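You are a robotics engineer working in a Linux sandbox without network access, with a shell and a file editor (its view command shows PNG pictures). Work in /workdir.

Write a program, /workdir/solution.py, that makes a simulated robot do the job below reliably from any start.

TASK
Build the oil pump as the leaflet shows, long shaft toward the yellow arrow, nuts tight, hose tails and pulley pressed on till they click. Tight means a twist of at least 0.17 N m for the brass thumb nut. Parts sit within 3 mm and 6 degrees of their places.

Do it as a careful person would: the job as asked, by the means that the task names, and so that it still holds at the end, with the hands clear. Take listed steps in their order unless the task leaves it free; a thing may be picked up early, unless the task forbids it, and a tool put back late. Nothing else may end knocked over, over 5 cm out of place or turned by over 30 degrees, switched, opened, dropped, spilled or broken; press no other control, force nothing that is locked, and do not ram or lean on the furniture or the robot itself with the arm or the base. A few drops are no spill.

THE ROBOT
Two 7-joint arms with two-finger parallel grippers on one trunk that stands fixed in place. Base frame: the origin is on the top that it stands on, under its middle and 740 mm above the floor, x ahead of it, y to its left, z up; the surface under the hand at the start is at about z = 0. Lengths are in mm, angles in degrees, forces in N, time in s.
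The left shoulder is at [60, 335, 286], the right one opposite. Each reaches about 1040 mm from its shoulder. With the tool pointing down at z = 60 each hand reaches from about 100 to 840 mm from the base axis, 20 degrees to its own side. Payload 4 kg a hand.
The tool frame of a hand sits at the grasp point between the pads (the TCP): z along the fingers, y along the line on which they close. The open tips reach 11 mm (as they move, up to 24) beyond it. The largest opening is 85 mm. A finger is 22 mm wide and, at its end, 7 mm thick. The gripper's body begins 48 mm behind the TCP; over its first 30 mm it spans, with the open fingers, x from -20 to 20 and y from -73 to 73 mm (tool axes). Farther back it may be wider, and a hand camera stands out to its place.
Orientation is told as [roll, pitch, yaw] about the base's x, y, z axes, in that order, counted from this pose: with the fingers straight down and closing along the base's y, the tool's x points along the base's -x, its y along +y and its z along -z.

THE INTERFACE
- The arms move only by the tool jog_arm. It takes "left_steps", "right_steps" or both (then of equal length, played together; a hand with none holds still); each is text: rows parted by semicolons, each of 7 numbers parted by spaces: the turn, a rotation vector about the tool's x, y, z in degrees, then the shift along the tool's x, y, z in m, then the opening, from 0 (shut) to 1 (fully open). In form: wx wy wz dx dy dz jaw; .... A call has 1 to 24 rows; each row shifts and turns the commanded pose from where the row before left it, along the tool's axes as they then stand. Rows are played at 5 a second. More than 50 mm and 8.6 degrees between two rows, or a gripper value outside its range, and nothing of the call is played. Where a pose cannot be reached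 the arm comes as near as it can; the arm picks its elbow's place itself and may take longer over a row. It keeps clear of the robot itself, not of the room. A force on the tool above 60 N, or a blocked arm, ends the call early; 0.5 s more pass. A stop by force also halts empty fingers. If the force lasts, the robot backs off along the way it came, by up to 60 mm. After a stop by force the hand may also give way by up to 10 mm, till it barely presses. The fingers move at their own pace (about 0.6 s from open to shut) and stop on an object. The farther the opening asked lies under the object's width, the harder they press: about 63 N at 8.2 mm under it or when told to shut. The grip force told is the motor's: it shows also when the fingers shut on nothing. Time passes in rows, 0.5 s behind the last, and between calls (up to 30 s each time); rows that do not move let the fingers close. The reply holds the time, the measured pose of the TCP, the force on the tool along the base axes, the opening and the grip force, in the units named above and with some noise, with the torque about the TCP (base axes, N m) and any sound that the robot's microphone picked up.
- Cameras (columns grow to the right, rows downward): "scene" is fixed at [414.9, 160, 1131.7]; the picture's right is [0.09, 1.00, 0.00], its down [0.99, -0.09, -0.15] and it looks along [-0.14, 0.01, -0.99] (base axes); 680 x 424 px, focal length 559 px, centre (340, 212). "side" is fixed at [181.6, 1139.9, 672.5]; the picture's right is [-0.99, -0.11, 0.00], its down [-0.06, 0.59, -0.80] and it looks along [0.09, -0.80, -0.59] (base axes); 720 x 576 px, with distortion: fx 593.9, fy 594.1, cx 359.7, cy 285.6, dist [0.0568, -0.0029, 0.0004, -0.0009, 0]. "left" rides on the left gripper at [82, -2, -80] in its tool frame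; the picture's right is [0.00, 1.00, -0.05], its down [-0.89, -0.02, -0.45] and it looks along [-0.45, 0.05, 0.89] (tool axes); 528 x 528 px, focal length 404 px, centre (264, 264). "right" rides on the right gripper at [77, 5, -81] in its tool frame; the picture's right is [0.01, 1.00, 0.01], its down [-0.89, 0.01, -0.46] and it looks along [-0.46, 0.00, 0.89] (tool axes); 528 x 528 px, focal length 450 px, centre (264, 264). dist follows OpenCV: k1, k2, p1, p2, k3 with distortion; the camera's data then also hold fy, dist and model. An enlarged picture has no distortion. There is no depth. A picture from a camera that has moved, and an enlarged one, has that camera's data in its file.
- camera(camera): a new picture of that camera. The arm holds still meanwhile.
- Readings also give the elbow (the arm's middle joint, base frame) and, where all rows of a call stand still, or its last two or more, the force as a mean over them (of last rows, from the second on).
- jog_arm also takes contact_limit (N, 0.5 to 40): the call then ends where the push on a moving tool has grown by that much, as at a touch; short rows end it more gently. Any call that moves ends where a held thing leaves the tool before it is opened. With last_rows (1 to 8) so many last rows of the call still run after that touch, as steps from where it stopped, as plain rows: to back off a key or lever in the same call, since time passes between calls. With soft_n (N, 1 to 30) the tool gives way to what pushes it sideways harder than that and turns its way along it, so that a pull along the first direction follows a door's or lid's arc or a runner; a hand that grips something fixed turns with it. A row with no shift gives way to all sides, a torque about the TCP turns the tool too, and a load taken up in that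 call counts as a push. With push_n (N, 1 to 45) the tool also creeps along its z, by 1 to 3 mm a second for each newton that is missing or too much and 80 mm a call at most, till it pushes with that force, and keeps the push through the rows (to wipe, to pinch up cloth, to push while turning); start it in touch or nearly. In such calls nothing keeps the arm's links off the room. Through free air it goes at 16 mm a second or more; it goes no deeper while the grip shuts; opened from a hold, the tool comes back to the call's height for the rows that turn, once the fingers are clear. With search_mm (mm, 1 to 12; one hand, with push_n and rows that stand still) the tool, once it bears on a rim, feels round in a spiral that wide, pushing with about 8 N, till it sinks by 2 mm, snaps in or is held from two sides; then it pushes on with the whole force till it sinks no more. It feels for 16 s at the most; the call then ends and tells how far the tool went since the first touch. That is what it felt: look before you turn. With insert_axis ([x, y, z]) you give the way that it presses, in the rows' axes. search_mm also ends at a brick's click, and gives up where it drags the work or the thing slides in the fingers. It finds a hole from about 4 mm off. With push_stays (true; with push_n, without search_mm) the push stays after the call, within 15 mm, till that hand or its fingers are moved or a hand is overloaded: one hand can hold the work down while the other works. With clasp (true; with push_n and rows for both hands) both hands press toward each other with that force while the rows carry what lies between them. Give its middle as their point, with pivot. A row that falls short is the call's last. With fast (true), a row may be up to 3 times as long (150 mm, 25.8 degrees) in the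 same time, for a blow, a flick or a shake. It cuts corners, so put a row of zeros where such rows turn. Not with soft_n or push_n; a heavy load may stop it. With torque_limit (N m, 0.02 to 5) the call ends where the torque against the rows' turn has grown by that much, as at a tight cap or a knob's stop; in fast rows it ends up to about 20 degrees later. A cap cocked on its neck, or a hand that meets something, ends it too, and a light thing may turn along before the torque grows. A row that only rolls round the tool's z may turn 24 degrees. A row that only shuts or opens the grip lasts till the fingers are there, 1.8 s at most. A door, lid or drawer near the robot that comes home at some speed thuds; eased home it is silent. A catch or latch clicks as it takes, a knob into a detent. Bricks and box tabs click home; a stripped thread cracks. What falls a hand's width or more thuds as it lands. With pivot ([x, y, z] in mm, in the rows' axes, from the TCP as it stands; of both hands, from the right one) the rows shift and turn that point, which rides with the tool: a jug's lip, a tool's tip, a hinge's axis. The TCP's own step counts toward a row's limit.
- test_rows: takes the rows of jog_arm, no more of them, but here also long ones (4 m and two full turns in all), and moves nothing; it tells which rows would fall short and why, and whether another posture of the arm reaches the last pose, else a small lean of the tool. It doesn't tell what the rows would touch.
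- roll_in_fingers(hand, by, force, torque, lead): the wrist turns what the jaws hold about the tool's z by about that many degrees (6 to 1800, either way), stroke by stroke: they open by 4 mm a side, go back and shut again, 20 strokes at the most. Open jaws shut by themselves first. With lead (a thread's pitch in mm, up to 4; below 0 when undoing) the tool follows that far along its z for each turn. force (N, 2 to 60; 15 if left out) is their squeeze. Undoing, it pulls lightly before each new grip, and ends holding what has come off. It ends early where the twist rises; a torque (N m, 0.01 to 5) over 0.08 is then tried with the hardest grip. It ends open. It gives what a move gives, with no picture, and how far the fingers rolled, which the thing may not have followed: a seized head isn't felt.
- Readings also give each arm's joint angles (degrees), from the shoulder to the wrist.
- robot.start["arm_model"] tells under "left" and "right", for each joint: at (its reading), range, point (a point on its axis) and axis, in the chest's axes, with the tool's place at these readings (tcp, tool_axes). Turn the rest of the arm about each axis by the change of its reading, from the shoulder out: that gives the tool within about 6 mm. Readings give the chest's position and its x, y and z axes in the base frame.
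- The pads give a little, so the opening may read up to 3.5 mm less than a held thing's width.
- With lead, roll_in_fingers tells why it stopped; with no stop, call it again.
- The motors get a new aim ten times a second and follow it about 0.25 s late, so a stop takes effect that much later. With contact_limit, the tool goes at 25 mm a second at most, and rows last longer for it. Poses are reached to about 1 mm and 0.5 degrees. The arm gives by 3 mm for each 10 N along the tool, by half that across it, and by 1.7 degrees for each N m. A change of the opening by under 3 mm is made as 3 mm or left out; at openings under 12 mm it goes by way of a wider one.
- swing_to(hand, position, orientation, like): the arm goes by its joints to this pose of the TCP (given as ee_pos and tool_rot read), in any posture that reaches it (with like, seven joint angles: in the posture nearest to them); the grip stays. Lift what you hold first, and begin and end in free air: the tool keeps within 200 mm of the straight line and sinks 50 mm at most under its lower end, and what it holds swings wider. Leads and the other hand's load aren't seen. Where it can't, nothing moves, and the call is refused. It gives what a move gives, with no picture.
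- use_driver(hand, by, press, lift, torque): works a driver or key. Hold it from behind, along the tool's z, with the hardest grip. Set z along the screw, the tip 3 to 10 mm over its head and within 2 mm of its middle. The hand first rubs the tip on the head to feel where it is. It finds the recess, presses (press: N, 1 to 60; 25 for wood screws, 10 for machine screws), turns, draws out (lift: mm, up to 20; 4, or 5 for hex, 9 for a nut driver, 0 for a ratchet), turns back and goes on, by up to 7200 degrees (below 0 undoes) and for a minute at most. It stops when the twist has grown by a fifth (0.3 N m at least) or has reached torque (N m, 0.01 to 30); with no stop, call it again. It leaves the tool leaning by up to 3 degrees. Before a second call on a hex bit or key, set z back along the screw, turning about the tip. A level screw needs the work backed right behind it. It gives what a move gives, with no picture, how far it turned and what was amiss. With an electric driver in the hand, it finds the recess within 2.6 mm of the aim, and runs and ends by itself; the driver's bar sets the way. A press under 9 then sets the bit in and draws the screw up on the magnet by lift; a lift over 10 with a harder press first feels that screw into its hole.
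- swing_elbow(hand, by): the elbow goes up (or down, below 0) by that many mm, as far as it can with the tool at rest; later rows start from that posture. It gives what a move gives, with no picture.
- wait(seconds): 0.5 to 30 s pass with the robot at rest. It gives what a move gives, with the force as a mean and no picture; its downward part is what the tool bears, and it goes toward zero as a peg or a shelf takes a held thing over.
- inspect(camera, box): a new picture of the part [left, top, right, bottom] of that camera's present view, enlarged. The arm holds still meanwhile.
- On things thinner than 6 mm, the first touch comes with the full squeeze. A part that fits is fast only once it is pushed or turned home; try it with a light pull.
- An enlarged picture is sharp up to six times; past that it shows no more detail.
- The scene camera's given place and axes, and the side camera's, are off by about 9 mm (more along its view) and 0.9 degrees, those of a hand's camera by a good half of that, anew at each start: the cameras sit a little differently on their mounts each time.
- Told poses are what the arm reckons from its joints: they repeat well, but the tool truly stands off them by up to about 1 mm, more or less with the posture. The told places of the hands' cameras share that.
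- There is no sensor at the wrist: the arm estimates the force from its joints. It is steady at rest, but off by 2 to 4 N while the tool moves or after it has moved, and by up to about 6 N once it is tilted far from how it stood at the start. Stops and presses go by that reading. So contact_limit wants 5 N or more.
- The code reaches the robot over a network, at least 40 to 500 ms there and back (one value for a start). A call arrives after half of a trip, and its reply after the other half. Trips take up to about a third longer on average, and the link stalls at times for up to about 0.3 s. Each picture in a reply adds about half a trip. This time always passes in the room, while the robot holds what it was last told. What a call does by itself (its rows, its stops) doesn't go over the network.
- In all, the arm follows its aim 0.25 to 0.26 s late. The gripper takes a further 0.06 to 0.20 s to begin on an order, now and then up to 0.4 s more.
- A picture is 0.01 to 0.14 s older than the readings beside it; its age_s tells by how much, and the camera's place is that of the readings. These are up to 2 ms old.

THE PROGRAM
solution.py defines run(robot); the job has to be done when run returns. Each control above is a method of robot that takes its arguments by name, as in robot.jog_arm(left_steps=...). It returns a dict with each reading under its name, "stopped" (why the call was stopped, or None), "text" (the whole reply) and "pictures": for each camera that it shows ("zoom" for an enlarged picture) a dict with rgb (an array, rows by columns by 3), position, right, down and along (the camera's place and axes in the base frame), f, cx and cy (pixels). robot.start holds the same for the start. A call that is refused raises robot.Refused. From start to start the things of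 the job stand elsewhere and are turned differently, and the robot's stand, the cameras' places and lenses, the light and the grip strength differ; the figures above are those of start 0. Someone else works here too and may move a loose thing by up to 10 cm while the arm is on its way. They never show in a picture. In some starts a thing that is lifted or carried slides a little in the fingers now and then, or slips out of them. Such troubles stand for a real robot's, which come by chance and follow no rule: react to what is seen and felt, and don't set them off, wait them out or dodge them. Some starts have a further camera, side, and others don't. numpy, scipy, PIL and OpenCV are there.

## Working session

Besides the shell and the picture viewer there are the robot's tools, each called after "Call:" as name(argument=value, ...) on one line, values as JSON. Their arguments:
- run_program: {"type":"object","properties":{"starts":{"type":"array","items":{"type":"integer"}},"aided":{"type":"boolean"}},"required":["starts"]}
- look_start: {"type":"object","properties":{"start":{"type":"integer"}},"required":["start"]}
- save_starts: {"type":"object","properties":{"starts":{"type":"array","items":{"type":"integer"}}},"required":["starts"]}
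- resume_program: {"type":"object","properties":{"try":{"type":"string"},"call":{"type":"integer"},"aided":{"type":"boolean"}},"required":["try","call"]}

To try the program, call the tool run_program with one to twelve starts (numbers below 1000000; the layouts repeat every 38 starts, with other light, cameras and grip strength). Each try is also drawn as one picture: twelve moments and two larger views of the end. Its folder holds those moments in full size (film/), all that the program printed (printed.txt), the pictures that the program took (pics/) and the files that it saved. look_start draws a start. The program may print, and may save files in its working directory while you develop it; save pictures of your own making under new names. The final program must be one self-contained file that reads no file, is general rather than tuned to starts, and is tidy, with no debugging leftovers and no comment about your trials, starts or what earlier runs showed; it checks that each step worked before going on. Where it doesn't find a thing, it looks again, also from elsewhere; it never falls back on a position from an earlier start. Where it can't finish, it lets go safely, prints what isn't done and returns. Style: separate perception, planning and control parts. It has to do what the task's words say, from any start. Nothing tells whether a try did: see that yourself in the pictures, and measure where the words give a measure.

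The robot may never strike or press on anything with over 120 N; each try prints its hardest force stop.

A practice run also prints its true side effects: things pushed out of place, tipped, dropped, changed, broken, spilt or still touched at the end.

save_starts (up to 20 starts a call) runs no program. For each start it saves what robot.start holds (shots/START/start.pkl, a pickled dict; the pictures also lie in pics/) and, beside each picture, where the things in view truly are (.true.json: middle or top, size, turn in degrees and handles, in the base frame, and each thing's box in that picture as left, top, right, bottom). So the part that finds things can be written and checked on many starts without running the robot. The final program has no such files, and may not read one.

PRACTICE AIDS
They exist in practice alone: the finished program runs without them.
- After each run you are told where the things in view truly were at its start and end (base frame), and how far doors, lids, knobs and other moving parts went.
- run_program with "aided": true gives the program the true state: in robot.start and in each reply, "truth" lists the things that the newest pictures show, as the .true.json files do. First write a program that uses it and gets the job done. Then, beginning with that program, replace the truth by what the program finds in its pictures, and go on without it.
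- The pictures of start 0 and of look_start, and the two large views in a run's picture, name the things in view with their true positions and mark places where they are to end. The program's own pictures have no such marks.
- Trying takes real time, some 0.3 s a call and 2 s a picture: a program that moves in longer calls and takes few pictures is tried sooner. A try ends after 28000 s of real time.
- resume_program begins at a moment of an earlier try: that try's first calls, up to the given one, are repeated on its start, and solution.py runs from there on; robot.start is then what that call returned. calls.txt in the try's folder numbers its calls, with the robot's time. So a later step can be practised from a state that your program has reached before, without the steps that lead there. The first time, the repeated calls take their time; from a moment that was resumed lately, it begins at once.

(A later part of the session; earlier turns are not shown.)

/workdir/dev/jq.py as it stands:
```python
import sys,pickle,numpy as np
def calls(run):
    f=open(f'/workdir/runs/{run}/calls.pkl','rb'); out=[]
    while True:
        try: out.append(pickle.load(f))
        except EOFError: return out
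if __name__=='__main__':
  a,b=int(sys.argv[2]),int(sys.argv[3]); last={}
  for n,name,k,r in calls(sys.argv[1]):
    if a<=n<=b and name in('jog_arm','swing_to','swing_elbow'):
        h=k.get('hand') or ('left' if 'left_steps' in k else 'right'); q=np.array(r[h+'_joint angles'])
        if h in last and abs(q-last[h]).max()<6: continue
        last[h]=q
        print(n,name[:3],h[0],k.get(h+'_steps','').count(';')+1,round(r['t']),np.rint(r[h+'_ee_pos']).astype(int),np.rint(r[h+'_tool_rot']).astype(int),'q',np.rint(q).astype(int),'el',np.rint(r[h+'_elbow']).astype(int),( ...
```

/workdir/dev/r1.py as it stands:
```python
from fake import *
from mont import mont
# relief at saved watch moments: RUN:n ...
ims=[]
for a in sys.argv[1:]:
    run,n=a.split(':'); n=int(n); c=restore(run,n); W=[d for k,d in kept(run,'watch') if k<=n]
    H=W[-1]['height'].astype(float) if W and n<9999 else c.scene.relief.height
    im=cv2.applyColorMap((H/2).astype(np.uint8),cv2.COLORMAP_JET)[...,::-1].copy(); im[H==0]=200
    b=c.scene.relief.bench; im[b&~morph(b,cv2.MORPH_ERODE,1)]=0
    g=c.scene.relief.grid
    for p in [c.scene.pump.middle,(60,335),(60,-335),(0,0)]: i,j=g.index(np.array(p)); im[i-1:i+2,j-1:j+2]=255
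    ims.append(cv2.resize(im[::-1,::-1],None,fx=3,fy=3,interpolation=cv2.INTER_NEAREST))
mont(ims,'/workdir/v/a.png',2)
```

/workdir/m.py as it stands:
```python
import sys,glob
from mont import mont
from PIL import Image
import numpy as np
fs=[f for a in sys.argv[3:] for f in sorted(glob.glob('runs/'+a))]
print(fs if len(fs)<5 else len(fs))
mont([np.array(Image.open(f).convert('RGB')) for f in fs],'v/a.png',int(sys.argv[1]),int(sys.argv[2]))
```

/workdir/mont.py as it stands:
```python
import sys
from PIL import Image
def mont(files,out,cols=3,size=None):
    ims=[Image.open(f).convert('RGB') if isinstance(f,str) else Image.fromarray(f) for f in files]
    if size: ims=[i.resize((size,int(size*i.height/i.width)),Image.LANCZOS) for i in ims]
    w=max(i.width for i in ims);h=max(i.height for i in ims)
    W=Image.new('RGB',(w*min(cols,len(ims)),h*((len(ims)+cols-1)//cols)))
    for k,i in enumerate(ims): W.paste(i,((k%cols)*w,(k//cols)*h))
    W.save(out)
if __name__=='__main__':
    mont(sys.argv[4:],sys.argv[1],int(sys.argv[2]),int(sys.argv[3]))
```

```bash
cd /workdir; cd dev; export OMP_NUM_THREADS=1; python3 audit.py $(ls ../runs | grep ^029) | cut -c1-700
```

```text
029_start1178 calls 615 Fmax 37 q3 40 snaps 3 nuts ['.........sT0.28T0.28', '.........sT0.28T0.28', '.........sT0.28T0.28', '.........sT0.28T0.28']
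   odd []
   #91 bronze bush was not gripped. | #562 put down
   felt ['-0.1', '0.1', '-0.0', '-0.1'] low []
029_start1181 calls 909 Fmax 34 q3 56 snaps 3 nuts ['...........sT0.28T0.28', '...........sT0.28T0.28', '...........sT0.28T0.28', '...........sT0.28T0.28']
   odd [(243, 'stopped in row 3 (left hand): the held thing left the tool; the comman'), (260, 'stopped (left hand): the held thing left the tool; the commanded pose '), (440, 'stopped in row 6 (right hand): the held thing left the tool; the comma'), (651, 'stopped in row 4 (left hand): the held thing left the tool; the comman'), (666, 'stopped in row 6 (left hand): the held thing left the tool; the comman'), (668, ' row 6 (row 6: joint 6 at its end (1 is at the shoulder); short by 21.0 mm and 0.0 degrees)')]
   #244 gear case slipped out of the fingers. | #261 gear case slipped out of the fingers. | #441 brass thumb nut slipped out of the fingers. | #450 brass thumb nut had been mistaken. | #458 put down | #545 put down | #630 put down | #649 put down | #652 brass thumb nut slipped out of the fingers. | #667 brass thumb nut slipped out of the fingers. | #684 put down | #706 put down | #798 hose tail was not gripped. | #814 put down | #852 put down
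   felt ['-0.0', '-0.2', '-0.1', '-0.2'] low [(834, 'pump', 0.317)]
029_start1184 calls 619 Fmax 44 q3 39 snaps 3 nuts ['........sT0.28T0.28', '........sT0.28T0.28', '........sT0.28T0.28', '...........sT0.28T0.28']
   odd []
   #451 put down | #558 put down
   felt ['-0.2', '-0.3', '-0.0', '-0.2'] low []
029_start1185 calls 855 Fmax 35 q3 66 snaps 3 nuts ['..............................................sxsT0.28x.sxsx.sT0.28xsT0.28T0.28', '........sT0.28T0.28', '........sT0.28T0.28', '........sT0.28T0.28']
   odd []
   #651 put down | #725 put down | #778 put down
   felt ['-0.2', '-0.2', '-0.3', '-0.4', '0.4', '1.0', '0.3'] low []
029_start1186 calls 693 Fmax 19 q3 43 snaps 3 nuts ['..........sT0.28T0.28', '..........sT0.28T0.28', '..........sT0.28T0.28', '..........sxsT0.28T0.28']
   odd [(227, 'stopped in row 3 (right hand): the held thing left the tool; the comma'), (278, 'stopped in row 5 (left hand): the held thing left the tool; the comman')]
   #228 short shaft gear slipped out of the fingers. | #254 pump cover had been mistaken. | #279 brass thumb nut slipped out of the fingers. | #578 hose tail was not where it had been. | #594 put down | #639 put down
   felt ['0.4', '0.1', '-0.0', '-0.1'] low [(578, 'recognise', 0.01)]
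029_start1187 calls 752 Fmax 34 q3 39 snaps 3 nuts ['..........sT0.28T0.28', '..........sT0.28T0.28', '..........sT0.28T0.28', '..........sT0.28T0.28']
   odd []
   #595 brass thumb nut was not gripped. | #697 put down
   felt ['0.5', '-0.2', '-0.0', '-0.2'] low []
029_start1190 calls 675 Fmax 45 q3 38 snaps 3 nuts ['........sT0.28T0.28', '........sT0.28T0.28', '........sT0.28T0.28', '........sT0.28T0.28']
   odd []
   #563 put down | #609 put down
   felt ['-0.1', '0.1', '-0.1', '-0.2'] low []
029_start1191 calls 650 Fmax 44 q3 38 snaps 3 nuts ['........sT0.28T0.28', '........sT0.28T0.28', '........sT0.28T0.28', '........sT0.28T0.28']
   odd []
   #250 short shaft gear was not gripped. | #543 put down | #590 put down
   felt ['-0.2', '0.4', '-0.3', '-0.4'] low [(270, 'pump', 0.292), (638, 'pump', 0.309), (647, 'pump', 0.388)]
029_start1194 calls 723 Fmax 37 q3 51 snaps 3 nuts ['..........sT0.28T0.28', '..........sT0.28T0.28', '..........sT0.28T0.28', '..........sT0.28T0.28']
   odd [(124, 'stopped in row 19 (right hand): the force on the tool passed its limit'), (125, 'stopped in row 3 (right hand): the force on the tool passed its limit '), (126, 'stopped in row 3 (right hand): the force on the tool passed its limit '), (127, 'stopped in row 3 (right hand): the force on the tool passed its limit '), (128, 'stopped in row 3 (right hand): the force on the tool passed its limit ')]
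   #95 bronze bush was not gripped. | #124 right hand did not get where it was sent. | #125 right hand did not get where it was sent. | #126 right hand did not get where it was sent. | #127 right hand did not get where it was sent. | #128 right hand did not get where it was sent. | #131 bronze bush was not where it had been. | #543 put down | #627 put down | #668 put down
   felt ['-0.2', '-0.4', '-0.2', '0.2'] low [(131, 'recognise', 0.018), (646, 'pump', 0.406)]
029_start1203 calls 657 Fmax 30 q3 39 snaps 3 nuts ['.........sT0.28T0.28', '.........sT0.28T0.28', '.........sT0.28T0.28', '......sx.sx..sT0.28T0.28']
   odd []
   #461 put down | #548 put down | #570 REFUSED swing_to it found no way there; nothing | #573 REFUSED swing_to it found no way there; nothing | #596 put down
   felt ['0.6', '0.5', '-0.2', '0.8'] low [(647, 'pump', 0.375)]
```

```bash
cd /workdir; grep -E "PRINT|=====|chosen|recognise|found|stopped|REFUSED" runs/029_start1194/log.txt | head -40 | sed -e 's/, /,/g' -e "s/'//g" | cut -c1-330
```

```text
48 #18    jog_ r 11 {contact_limit: 6} t 35.3 [279.3,-14.8,48.6] [0.0,0.0,-155.1] F [-0.5,0.2,2.0] M [-0.06,-0.01,0.0] o 7.2 0.1 q3 -9.2 stopped in row 9 (right hand): the force on the tool changed by as much as was asked; the commanded pose now lies on the rows line,as far along as the tool got 
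106 #42    jog_ l 10 {contact_limit: 6} t 80.9 [278.8,-14.6,48.8] [-0.1,0.0,122.6] F [-1.1,0.0,1.0] M [0.08,-0.32,0.22] o 7.6 0.0 q3 -15.6 stopped in row 8 (left hand): the force on the tool changed by as much as was asked; the commanded pose now lies on the rows line,as far along as the tool got 
166 #53 found [(bl,222,-244),(co,333,193),(ca,63,143),(sh,378,-106),(lo,104,30),(nu,201,177),(nu,175,18),(ho,94,-209),(bu,372,61),(bu,91,-128)]
229 #60 found [(bl,222,-244),(ca,63,143),(sh,378,-106),(lo,104,30),(nu,175,18),(ho,94,-209),(bu,372,61),(bu,91,-128),(co,335,193),(nu,203,178),(nu,410,294)]
294 #67 found [(ca,63,143),(sh,378,-106),(lo,104,30),(nu,175,18),(ho,94,-209),(bu,372,61),(bu,91,-128),(co,335,193),(nu,203,178),(nu,410,294),(bl,222,-245),(pu,338,-364),(ho,363,-295),(bu,629,-603),(do,194,-284),(do,189,-326)]
331 #76 found [(ca,63,143),(lo,104,30),(nu,175,18),(ho,94,-209),(bu,372,61),(bu,91,-128),(co,335,193),(nu,203,178),(nu,410,294),(bl,222,-245),(pu,338,-364),(ho,363,-295),(bu,629,-603),(sh,377,-107),(do,189,-325),(do,194,-283)]
355 #84 found [(ca,63,143),(lo,104,30),(nu,175,18),(ho,94,-209),(bu,91,-128),(nu,410,294),(bl,222,-245),(pu,338,-364),(ho,363,-295),(bu,629,-603),(sh,377,-107),(do,189,-325),(do,194,-283),(co,334,195),(nu,161,375),(nu,202,179),(bu,373,63)]
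356 #84 ===== bush (18,0)
360 #84 chosen right cost 41.878 direct True open 32.773 width 18.773 tilt 15.0 [373.07  62.59  -0.8 ]
377 #90 recognise bush -> bush [-0.56 -2.24 -0.01] ang 0.014 tilt 0.0 score 0.937
385 #95 PRINT Trying again: the bronze bush was not gripped.
388 #95 chosen left cost 41.607 direct True open 32.773 width 18.773 tilt 0.0 [  90.75 -127.94   -1.  ]
403 #103 recognise bush -> bush [-0.37  1.38 -0.03] ang 0.049 tilt 0.0 score 0.919
435 #122 ===== bush (-18,0)
525 #122 chosen right cost 362.007 direct False open 32.773 width 18.773 tilt 30.058 [ 628.68 -602.62    2.07]
556 #124    jog_ r 20  t 278.6 [575.3,-628.0,176.7] [-6.2,-30.4,32.5] F [-0.5,1.0,2.5] M [-0.17,0.21,0.31] o 32.7 0.2 q3 21.4 stopped in row 19 (right hand): the force on the tool passed its limit at 62 N (the readings are from after the stop) =M stops so far: 1,the hardest at 62 N
556 #124 PRINT Trying again: the right hand did not get where it was sent.
656 #124 chosen right cost 400.697 direct False open 32.773 width 18.773 tilt 30.058 [ 628.68 -602.62    1.87]
694 #125    jog_ r 4  t 309.8 [579.7,-633.1,175.9] [-6.3,-30.8,31.0] F [-0.7,3.4,3.0] M [-0.52,0.17,0.13] o 32.7 0.0 q3 21.3 stopped in row 3 (right hand): the force on the tool passed its limit at 88 N (the readings are from after the stop) =M stops so far: 2,the hardest at 88 N
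694 #125 PRINT Trying again: the right hand did not get where it was sent.
794 #125 chosen right cost 440.695 direct False open 32.773 width 18.773 tilt 30.058 [ 628.68 -602.62    1.87]
830 #126    jog_ r 4  t 340.9 [583.5,-636.2,174.9] [-7.8,-30.4,31.1] F [-2.3,1.8,4.4] M [-0.43,0.0,0.4] o 32.7 0.0 q3 21.2 stopped in row 3 (right hand): the force on the tool passed its limit at 96 N (the readings are from after the stop) =M stops so far: 3,the hardest at 96 N
830 #126 PRINT Trying again: the right hand did not get where it was sent.
927 #126 chosen right cost 480.692 direct False open 32.773 width 18.773 tilt 30.058 [ 628.68 -602.62    1.87]
964 #127    jog_ r 4  t 372.1 [585.9,-638.7,175.2] [-7.1,-30.8,31.2] F [-0.3,1.7,2.5] M [-0.47,0.08,0.3] o 32.7 0.0 q3 20.9 stopped in row 3 (right hand): the force on the tool passed its limit at 87 N (the readings are from after the stop) =M stops so far: 4,the hardest at 96 N
964 #127 PRINT Trying again: the right hand did not get where it was sent.
1050 #127 chosen right cost 520.685 direct False open 32.773 width 18.773 tilt 30.058 [ 628.68 -602.62    1.87]
1086 #128    jog_ r 4  t 403.3 [585.8,-638.6,175.5] [-6.8,-31.0,31.0] F [-1.4,1.0,4.2] M [-0.45,0.07,0.37] o 32.7 0.1 q3 20.7 stopped in row 3 (right hand): the force on the tool passed its limit at 75 N (the readings are from after the stop) =M stops so far: 5,the hardest at 96 N
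1086 #128 PRINT Trying again: the right hand did not get where it was sent.
1198 #128 chosen right cost 540.675 direct False open 32.773 width 18.773 tilt 31.53 [ 628.68 -602.62    1.87]
1239 #131 recognise bush -> bush [-0.74  5.38  0.  ] ang 0.051 tilt 89.967 score 0.018
1239 #131 PRINT Trying again: the bronze bush was not where it had been.
1251 #138 found [(ca,63,143),(lo,104,30),(nu,175,18),(ho,94,-209),(nu,410,294),(bl,222,-245),(pu,338,-364),(ho,363,-295),(sh,377,-107),(do,189,-325),(do,194,-283),(co,334,195),(nu,161,375),(nu,202,179)]
1266 #147 found [(ca,63,143),(lo,104,30),(nu,175,18),(ho,94,-209),(nu,410,294),(bl,222,-245),(do,189,-325),(do,194,-283),(co,334,195),(nu,161,375),(nu,202,179),(pu,338,-363),(sh,379,-106),(ho,364,-294)]
1279 #154 found [(ca,63,143),(lo,104,30),(nu,175,18),(ho,94,-209),(nu,410,294),(bl,222,-245),(co,334,195),(nu,161,375),(nu,202,179),(sh,379,-106),(ho,364,-294),(pu,338,-365),(do,189,-326),(do,195,-284)]
1304 #163 found [(nu,410,294),(nu,161,375),(pu,338,-365),(bl,222,-245),(co,335,192),(ca,65,143),(sh,379,-107),(lo,105,30),(nu,203,176),(ho,364,-295),(nu,176,18),(ho,94,-209),(bu,387,-17),(do,189,-326),(do,194,-284)]
1308 #163 chosen left cost 57.577 direct True open 32.773 width 18.773 tilt 30.0 [386.6  -17.06  -0.99]
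1328 #169 recognise bush -> bush [-1.66  1.72 -0.05] ang 0.049 tilt 0.001 score 0.916
1359 #189 ===== dowel (52,0)
1362 #189 chosen left cost 45.781 direct True open 23.387 width 9.387 tilt 15.0 [ 194.23 -283.79   17.09]
```

```bash
cd /workdir; python3 m.py 3 640 '029_start1194/d067_watch.jpg' '029_start1194/d076_watch.jpg' '029_start1194/d131_bush_loose.jpg' '029_start1194/pics/000_scene.png' '029_start1194/d138_watch.jpg' '029_start1194/d163_watch.jpg'; cat src/22_bench.py
```

```text
6
def disc(radius):
    return cv2.getStructuringElement(cv2.MORPH_ELLIPSE, (2 * max(1, round(radius)) + 1,) * 2)


def morph(mask, operation, radius):
    return cv2.morphologyEx(mask.astype(np.uint8), operation, disc(radius)).astype(bool)


def depth_in(mask):
    """Each pixel's distance from the nearest one outside the mask."""
    return cv2.distanceTransform(mask.astype(np.uint8), cv2.DIST_L2, cv2.DIST_MASK_PRECISE)


def tint(logs):
    """Red and blue against green, from the logarithms of a colour."""
    return logs[..., ::2] - logs[..., 1:2]


def bare_bench(view, likely):
    """Masks of the smooth, evenly coloured bench top: what looks like it, and what surely is.

    `likely` are points that mostly lie on it.
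    """
    logs = np.log(cv2.GaussianBlur(view.rgb.astype(np.float32), (0, 0), 1.3) + 10)
    slope = np.sqrt(sum(cv2.Sobel(logs, cv2.CV_32F, *order, scale=1 / 8) ** 2 for order in ((1, 0), (0, 1))).sum(-1))
    pixels = view.project(likely)
    u, v = np.rint(pixels[view.shows(pixels)]).astype(int).T
    if len(u) < 120:
        return np.zeros_like(view.usable), np.zeros_like(view.usable)
    hue = tint(logs) - np.median(tint(logs[v, u]), axis=0)
    even = (slope < np.clip(3.5 * np.percentile(slope[v, u], 40), 0.025, 0.045)) & (np.linalg.norm(hue, axis=-1) < 0.24)
    labels, count = ndimage.label(morph(even & view.usable, cv2.MORPH_OPEN, 2))
    sure = np.bincount(labels[v, u], minlength=count + 1) > max(120, 0.25 * len(u))
    sure[0] = False
    area = np.bincount(labels.ravel()) / view.pixels_per_mm(likely[view.shows(pixels)].mean(0)) ** 2
    means = np.array([ndimage.mean(layer, labels, np.arange(count + 1))
                      for layer in (hue[..., 0], hue[..., 1], logs[..., 1])])
    red, blue, light = means - means[:, [np.argmax(area * sure)]]
    alike = (abs(red + blue) < 0.045) & (red - blue < 0.12) & (blue - red < 0.06) & (area > 2500) & sure.any()
    alike &= np.where(area > 4e4, abs(light) < 0.7, (light > -0.35) & (light < 0.1))      # paper is lighter and bluer
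    greyer = cv2.GaussianBlur(hue[..., 1] - hue[..., 0], (0, 0), 3) > 0.08
    return (sure | alike)[labels] & (labels > 0), sure[labels] & ~greyer


class Relief:
    """How high whatever stands on the bench can be at most: every line of sight to bare bench is free."""
    CELL = 10.0
    TOP = 500.0           # this high means a wall, or unknown
    TALLEST = 300.0       # of things that stand on the bench

    def __init__(self, centre):
        self.grid = Grid(self.CELL)
        self.height = np.full(self.grid.shape, self.TOP)
        self.from_pump = np.linalg.norm(self.grid.xy - centre[:2], axis=-1)
        self.bench = self.from_pump < 120
        self._room = None

    @property
    def bare(self):
        return self.bench & (self.height == 0)

    def likely_bench(self, z):
        return self.grid.points(z)[self.bare if self.bare.sum() > 500 else abs(self.from_pump - 180) < 60]

    def widen(self, view, top, z):
        """Takes a mask of the bench top into the bench's outline."""
        pixels = view.project(self.grid.points(z))
        seen = view.shows(pixels) & (sample(top.astype(np.float32), pixels) > 0.5)
        hull = cv2.convexHull(np.argwhere(self.bench | morph(seen, cv2.MORPH_ERODE, 2))[:, ::-1].astype(np.int32))
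        self.bench = cv2.fillConvexPoly(np.zeros(self.grid.shape, np.uint8), hull, 1).astype(bool)

    def carve(self, view, free, z, doubt):
        """Lowers the relief to the lines of sight through the free pixels, less a rim of `doubt` mm."""
        density = view.f / np.linalg.norm(view.at_height(view.centre, z) - view.eye)
        free = morph(morph(free, cv2.MORPH_CLOSE, 15 * density), cv2.MORPH_ERODE, doubt * density)
        for height in np.arange(0, min(self.TOP, view.eye[2] - z - 20), self.CELL):
            cells = np.nonzero(self.height > height)
            pixels = view.project(np.column_stack([self.grid.xy[cells], np.full(len(cells[0]), z + height)]))
            seen = view.shows(pixels)
            u, v = np.rint(pixels[seen]).astype(int).T
            seen[seen] = free[v, u]
            self.height[cells[0][seen], cells[1][seen]] = height
        inland = self.bench | ndimage.binary_closing(self.height == 0, disc(18))
        self.height[inland] = np.minimum(self.height[inland], self.TALLEST)
        self._room = None

    def lower(self, centres, radii, heights):
        for centre, radius, height in zip(centres, radii, heights):
            under = np.linalg.norm(self.grid.xy - centre[:2], axis=-1) < radius
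            self.height[under] = np.minimum(self.height[under], max(height, 0))
        self._room = None

    def room(self, points):
        """The distance from each point to the relief; negative inside it."""
        if self._room is None:
            solid = self.height[..., None] > np.arange(0, self.TOP, self.CELL) + self.CELL / 2
            outside, inside = (np.float32(ndimage.distance_transform_edt(mask)) for mask in (~solid, solid))
            self._room = (outside - np.minimum(inside, 6)) * self.CELL
        layers = np.clip(np.rint(points[..., 2] / self.CELL), 0, self._room.shape[2] - 1).astype(int)
        return self._room[(*self.grid.index(points), layers)]
```

View /workdir/v/a.png

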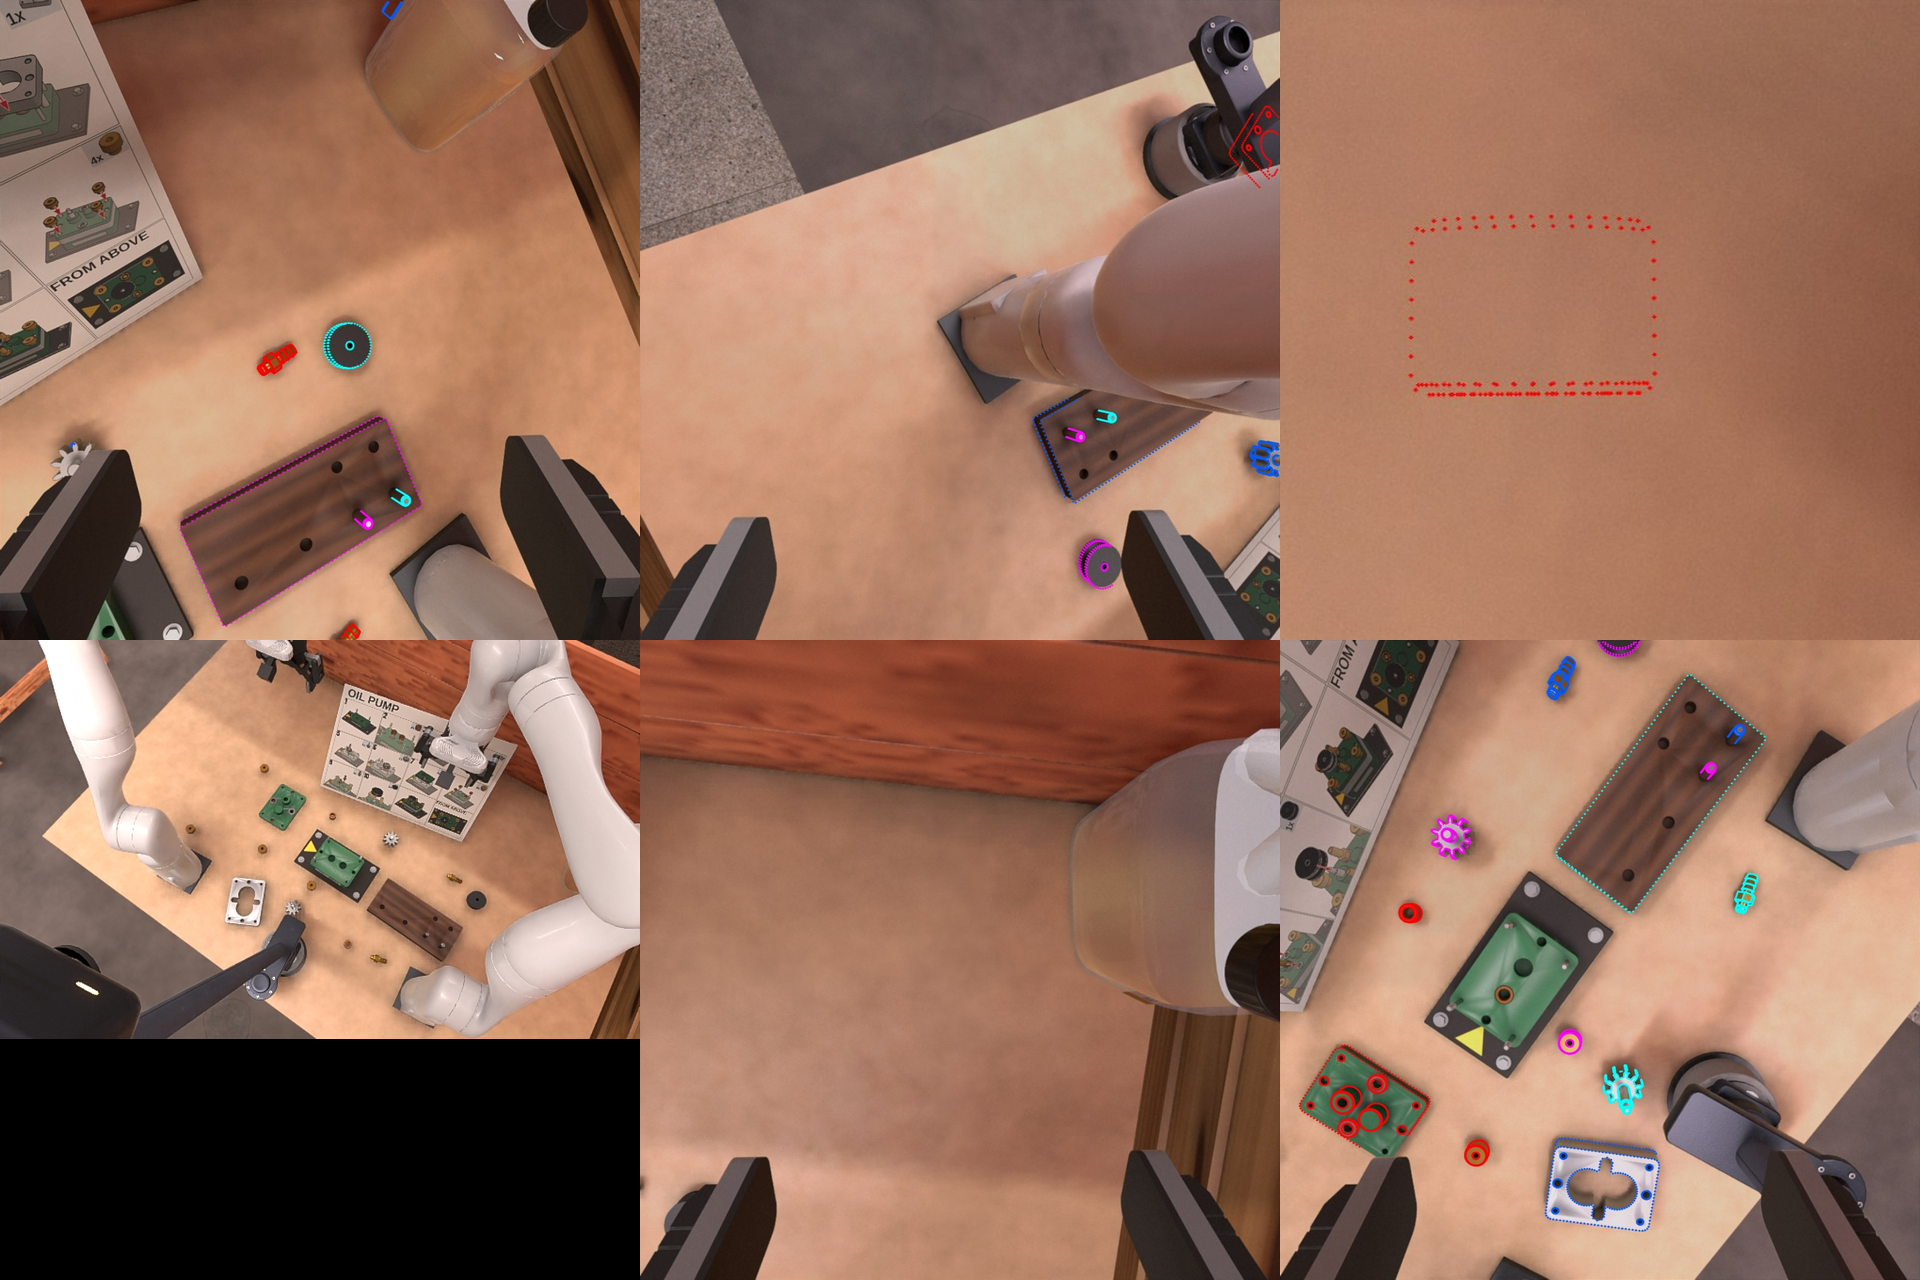

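```bash
cd /workdir/dev; export OMP_NUM_THREADS=1; cat ../src/45_path.py; cat q6.py; cat tools.py | head -60; python3 r1.py 029_start1194:140 029_start1194:67
```

```text
ROW_MM, ROW_DEGREES = 46.0, 8.4
HOVER = 90.0              # how far behind a grasp the hand stops to look
LOOK_OUT = 250.0          # the least height above the bench at which it travels while it searches


def straight(a, b, step=ROW_MM):
    """Poses from a (left out) to b, one for each row."""
    distance, angle = gap(a, b)
    count = max(1, int(np.ceil(max(distance / step, angle / ROW_DEGREES))))
    return [blend(a, b, k / count) for k in range(1, count + 1)]


def paced(poses):
    """Resamples a dense path into rows, with a short last one to settle on."""
    cost = np.cumsum([0] + [max(d / ROW_MM, a / ROW_DEGREES) + 1e-6
                            for d, a in map(gap, poses, poses[1:])])
    ease = min(0.3, cost[-1] / 2)
    marks = np.r_[np.linspace(0, cost[-1] - ease, int(np.ceil(cost[-1] - ease)) + 1)[1:], cost[-1]]
    places = np.interp(marks, cost, np.arange(len(poses)))
    steps = np.minimum(places.astype(int), len(poses) - 2)
    return [blend(poses[k], poses[k + 1], place - k) for k, place in zip(steps, places)]


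def raised(tool, height):
    return shifted(tool, Z * max(0.0, height - tool[2, 3]))


def ascent(kinematics, tool, height):
    """A path up to a height: straight, as far as the arm reaches."""
    return [kinematics.within_reach(above) for above in straight(tool, raised(tool, height))]


def nearest_on(path, tool):
    between = [blend(a, b, share) for a, b in itertools.pairwise(path) for share in np.linspace(0, 1, 21)]
    return min(between, key=lambda other: np.hypot(*gap(other, tool)))


def bearing_down(kinematics, tool, lead):
    """The aim, so many mm lower, with which a tool presses straight down: the arm gives outward as well as up."""
    outward = (tool[:3, 3] - kinematics.shoulder) * (1, 1, 0)
    return shifted(tool, -lead * (Z + outward / max(1100.0, np.linalg.norm(outward) / 0.42)))


def transit(kinematics, joints, start, goal, height, tuck=0.0):
    """A path that rises to `height`, swings round the shoulder with the elbow up, and sinks onto the goal.

    Halfway it is drawn toward the shoulder by the share `tuck` of its reach beyond the folded arm's.
    """
    first, last = raised(start, height), raised(goal, height)
    begin, end = kinematics.posture(first), kinematics.posture(last)
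    begin = joints + wrap((flipped(begin) if begin[5] * joints[5] < 0 else begin) - joints)
    offsets = [inverse(kinematics.forward(q)[0]) @ p for q, p in ((begin, first), (end, last))]
    middle = []
    for share in np.linspace(0, 1, 3 + int(np.abs(end - begin).max() / 8)):
        tool = kinematics.forward(begin + share * (end - begin))[0] @ blend(*offsets, share)
        line = first[2, 3] + share * (last[2, 3] - first[2, 3])
        outward = (tool[:3, 3] - kinematics.shoulder) * (1, 1, 0)
        inward = tuck * np.sin(np.pi * share) * max(0.0, np.linalg.norm(outward) - 290)
        middle.append(kinematics.within_reach(shifted(raised(tool, line), -inward * unit(outward))))
    up, down = (ascent(kinematics, tool, height) for tool in (start, goal))
    return paced([start] + up + middle + down[::-1] + [goal])


def swing_stages(kinematics, joints, path, height):
    """Pairs of tool pose and posture along a path, so close that swings from one to the next stay near it."""
    tools = [kinematics.within_reach(raised(tool, height)) for tool in path]
    points = np.array([tool[:3, 3] for tool in tools])
    for count in range(1, 6):
        stages = [tools[max(0, len(tools) * k // count - 1)] for k in range(1, count + 1)]
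        evenly = np.linspace(joints, kinematics.posture(tools[-1]), count + 1)[1:]
        postures = [min(posture, flipped(posture), key=lambda option: np.linalg.norm(option - even))
                    for posture, even in zip(map(kinematics.posture, stages), evenly)]
        pairs = list(itertools.pairwise([joints] + postures))
        halfway = [kinematics.forward((a + b) / 2)[0][:3, 3] for a, b in pairs]
        strays = [np.linalg.norm(points - point, axis=1).min() for point in halfway[count > 1:]]
        if max(abs(a[0] - b[0]) for a, b in pairs) < 90 and max(*strays, height - halfway[0][2]) < 40:
            break
    return zip(stages, postures)


from fake import *
from servo import calls,P
np.set_printoptions(precision=0,floatmode='maxprec')
# crowding actually met during a run
lim=float(sys.argv[1])
for run in sys.argv[2:]:
  c=restore(run,9999); out=[]; sc=c.scene
  for n,name,k,r in calls(run):
    if name in('jog_arm','swing_to'):
        h=k.get('hand') or ('left' if 'left_steps' in k else 'right'); a=c.arms[h]; q=np.array(r[h+'_joint angles'])
        x=sc.crowding(a.kinematics,q)
        if x>lim and not(out and abs(out[-1][1]-x)<8 and n-out[-1][0]<14):
            C,R=a.kinematics.spheres(q); lack=R+15-sc.room(C); lack[:COLUMN]=-99; lack[COLUMN:UPPER_ARM]/=4; i=lack.argmax()
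            out.append((n,round(x))); print(run,n,name[:3],h[0],round(x),'sph',i,C[i],'relief' if sc.relief.room(C[i]-Z*sc.bench)<=sc.room(C[i][None])[0]+1e-6 else 'mast',np.array(r[h+'_ee_pos']),np.array(r[h+'_tool_rot']))
import pickle,glob,sys,time
sys.path.insert(0,'/workdir')
from mont import mont
from core import *
import copy
np.set_printoptions(suppress=True,linewidth=200)
def moved(v,p):
    w=copy.copy(v); w.pose=p; return w
def draw(v,bodies,others=(),im=None,col=(255,0,0),up=1):
    im=cv2.resize(v.rgb,None,fx=up,fy=up,interpolation=cv2.INTER_CUBIC) if im is None else im
    for b in bodies:
        rows=visible_edges(b,v,[o for o in others if o is not b])
        for u in (v.project(b.world(rows[:,:3]))+.5)*up-.5: cv2.circle(im,(int(round(u[0]*16)),int(round(u[1]*16))),14,col,-1,cv2.LINE_AA,4)
    return im
def all_rows(shape,eye):
    h=shape.hides; shape.hides=lambda p,e,g=0:np.zeros(len(p),bool)
    r=shape.outline(eye); shape.hides=h
    return r
def fit_dims(build,dims,pairs,pose_spread,reaches,sig=1.5,shared=None,quiet=False):
    """dims: dict; pairs: [(body,view)], each with own camera nudge (about the body)"""
    names=list(dims); d=np.array([dims[n] for n in names],float); d0=d.copy(); pairs=list(pairs); nd=len(d)
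    acc=np.zeros((len(pairs),6)); ps=np.array(pose_spread,float)
    for reach in reaches:
        sh=build(**dict(zip(names,d))); shs=[build(**dict(zip(names,d+1e-4*e))) for e in np.eye(nd)]
        Js=[];O=[];M=[]
        for i,(b,v) in enumerate(pairs):
            b=Body(b.kind,b.pose,b.scale,0,sh); pairs[i]=(b,v)
            eye=b.local(v.eye); rows=all_rows(sh,eye); ok=~sh.hides(rows[:,:3],eye)&v.shows(v.project(b.world(rows[:,:3])),3)
            px,n=edge_pixels(b,v,rows[ok]); span=max(2,reach*v.pixels_per_mm(b.middle))
            o,s=edges_across(v,px,n,span); J=np.zeros((len(px),nd+6*len(pairs)))
            for k in range(nd):
                r2=all_rows(shs[k],eye)
                if len(r2)==len(rows): J[:,k]=((v.project(b.world(r2[ok,:3]))-px)*n).sum(1)/1e-4*sig
            for k in range(6): J[:,nd+6*i+k]=((v.project(b.at(b.pose@nudge(np.eye(6)[k]*1e-3)).world(rows[ok,:3]))-px)*n).sum(1)/1e-3*ps[k]
            Js.append(J/span);O.append(o/span);M.append(clarity(s)*np.sqrt(s/(s[:,:1]+1e-6)))
        J=np.vstack(Js);O=np.vstack(O);M=np.vstack(M);ch=np.zeros(J.shape[1])
        for w in (.7,.55,.45,.35,.3,.25):
            W=M/(1+((O-(J@ch)[:,None])/w)**2)**2;p=W.argmax(1)[:,None];W=np.take_along_axis(W,p,1)[:,0]/(2*w)**2;T=np.take_along_axis(O,p,1)[:,0]
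            ch=np.linalg.solve(J.T*W@J+np.eye(len(ch)),J.T@(W*T)-np.r_[(d-d0)/sig,(acc/ps).ravel()])
        d=d+ch[:nd]*sig; c=ch[nd:].reshape(-1,6)*ps; acc+=c
        sh=build(**dict(zip(names,d)))
        pairs=[(Body(b.kind,b.pose@nudge(x),b.scale,0,sh),v) for (b,v),x in zip(pairs,c)]
    if not quiet: print({n:round(float(x),2) for n,x in zip(names,d)},np.round([edge_support(b,v)[0] for b,v in pairs],2))
    return dict(zip(names,d)),pairs
from truthlib import *
def unpack(d):
    v=View.__new__(View); v.rgb=cv2.imdecode(d['rgb'],1); v.f=d['f']; v.centre=d['centre']; v.told=d['told']; v.pose=d['pose']; v.radial=0.; v._smooth={}
    v.usable=np.unpackbits(d['usable'])[:v.rgb.shape[0]*v.rgb.shape[1]].reshape(v.rgb.shape[:2]).astype(bool); return v
def truth_bodies(T,scene):
    out=[]
    for t in T:
        kind=[k for k,p in PARTS.items() if p.name==t['name']]+(['block'] if t['name']=='parts block' else [])
        if not kind: continue
        k=kind[0]; R=turn(Z*(t['yaw']+(180 if k=='cover' else 0)))@turn(Y*t['tilt'])
        b=Body(k,pose(t['centre'],R)@pose(-SHAPES[k].middle*scene.pump.scale),scene.pump.scale)
        low=b.skin[:,2].min()-scene.bench
        out.append(resting(b,scene.bench+(0 if low<3 else 5 if k=='dowel' else 6*b.scale)))
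    return out
SH=[np.array([60,335,286.]),np.array([60,-335,286.])]
def load(s,run='011'):Traceback (most recent call last):
  File "/workdir/dev/r1.py", line 6, in <module>
    run,n=a.split(':'); n=int(n); c=restore(run,n); W=[d for k,d in kept(run,'watch') if k<=n]
                                    ~~~~~~~^^^^^^^
  File "/workdir/dev/fake.py", line 34, in restore
    f=[f for f in sorted(glob.glob(d+'s[0-9]*.pkl'),key=num) if num(f)<=n][-1]; S=pickle.load(open(f,'rb'))
      ~~~~~~~~~~~~~~~~~~~~~~~~~~~~~~~~~~~~~~~~~~~~~~~~~~~~~~~~~~~~~~~~~~~~^^^^
IndexError: list index out of range
```

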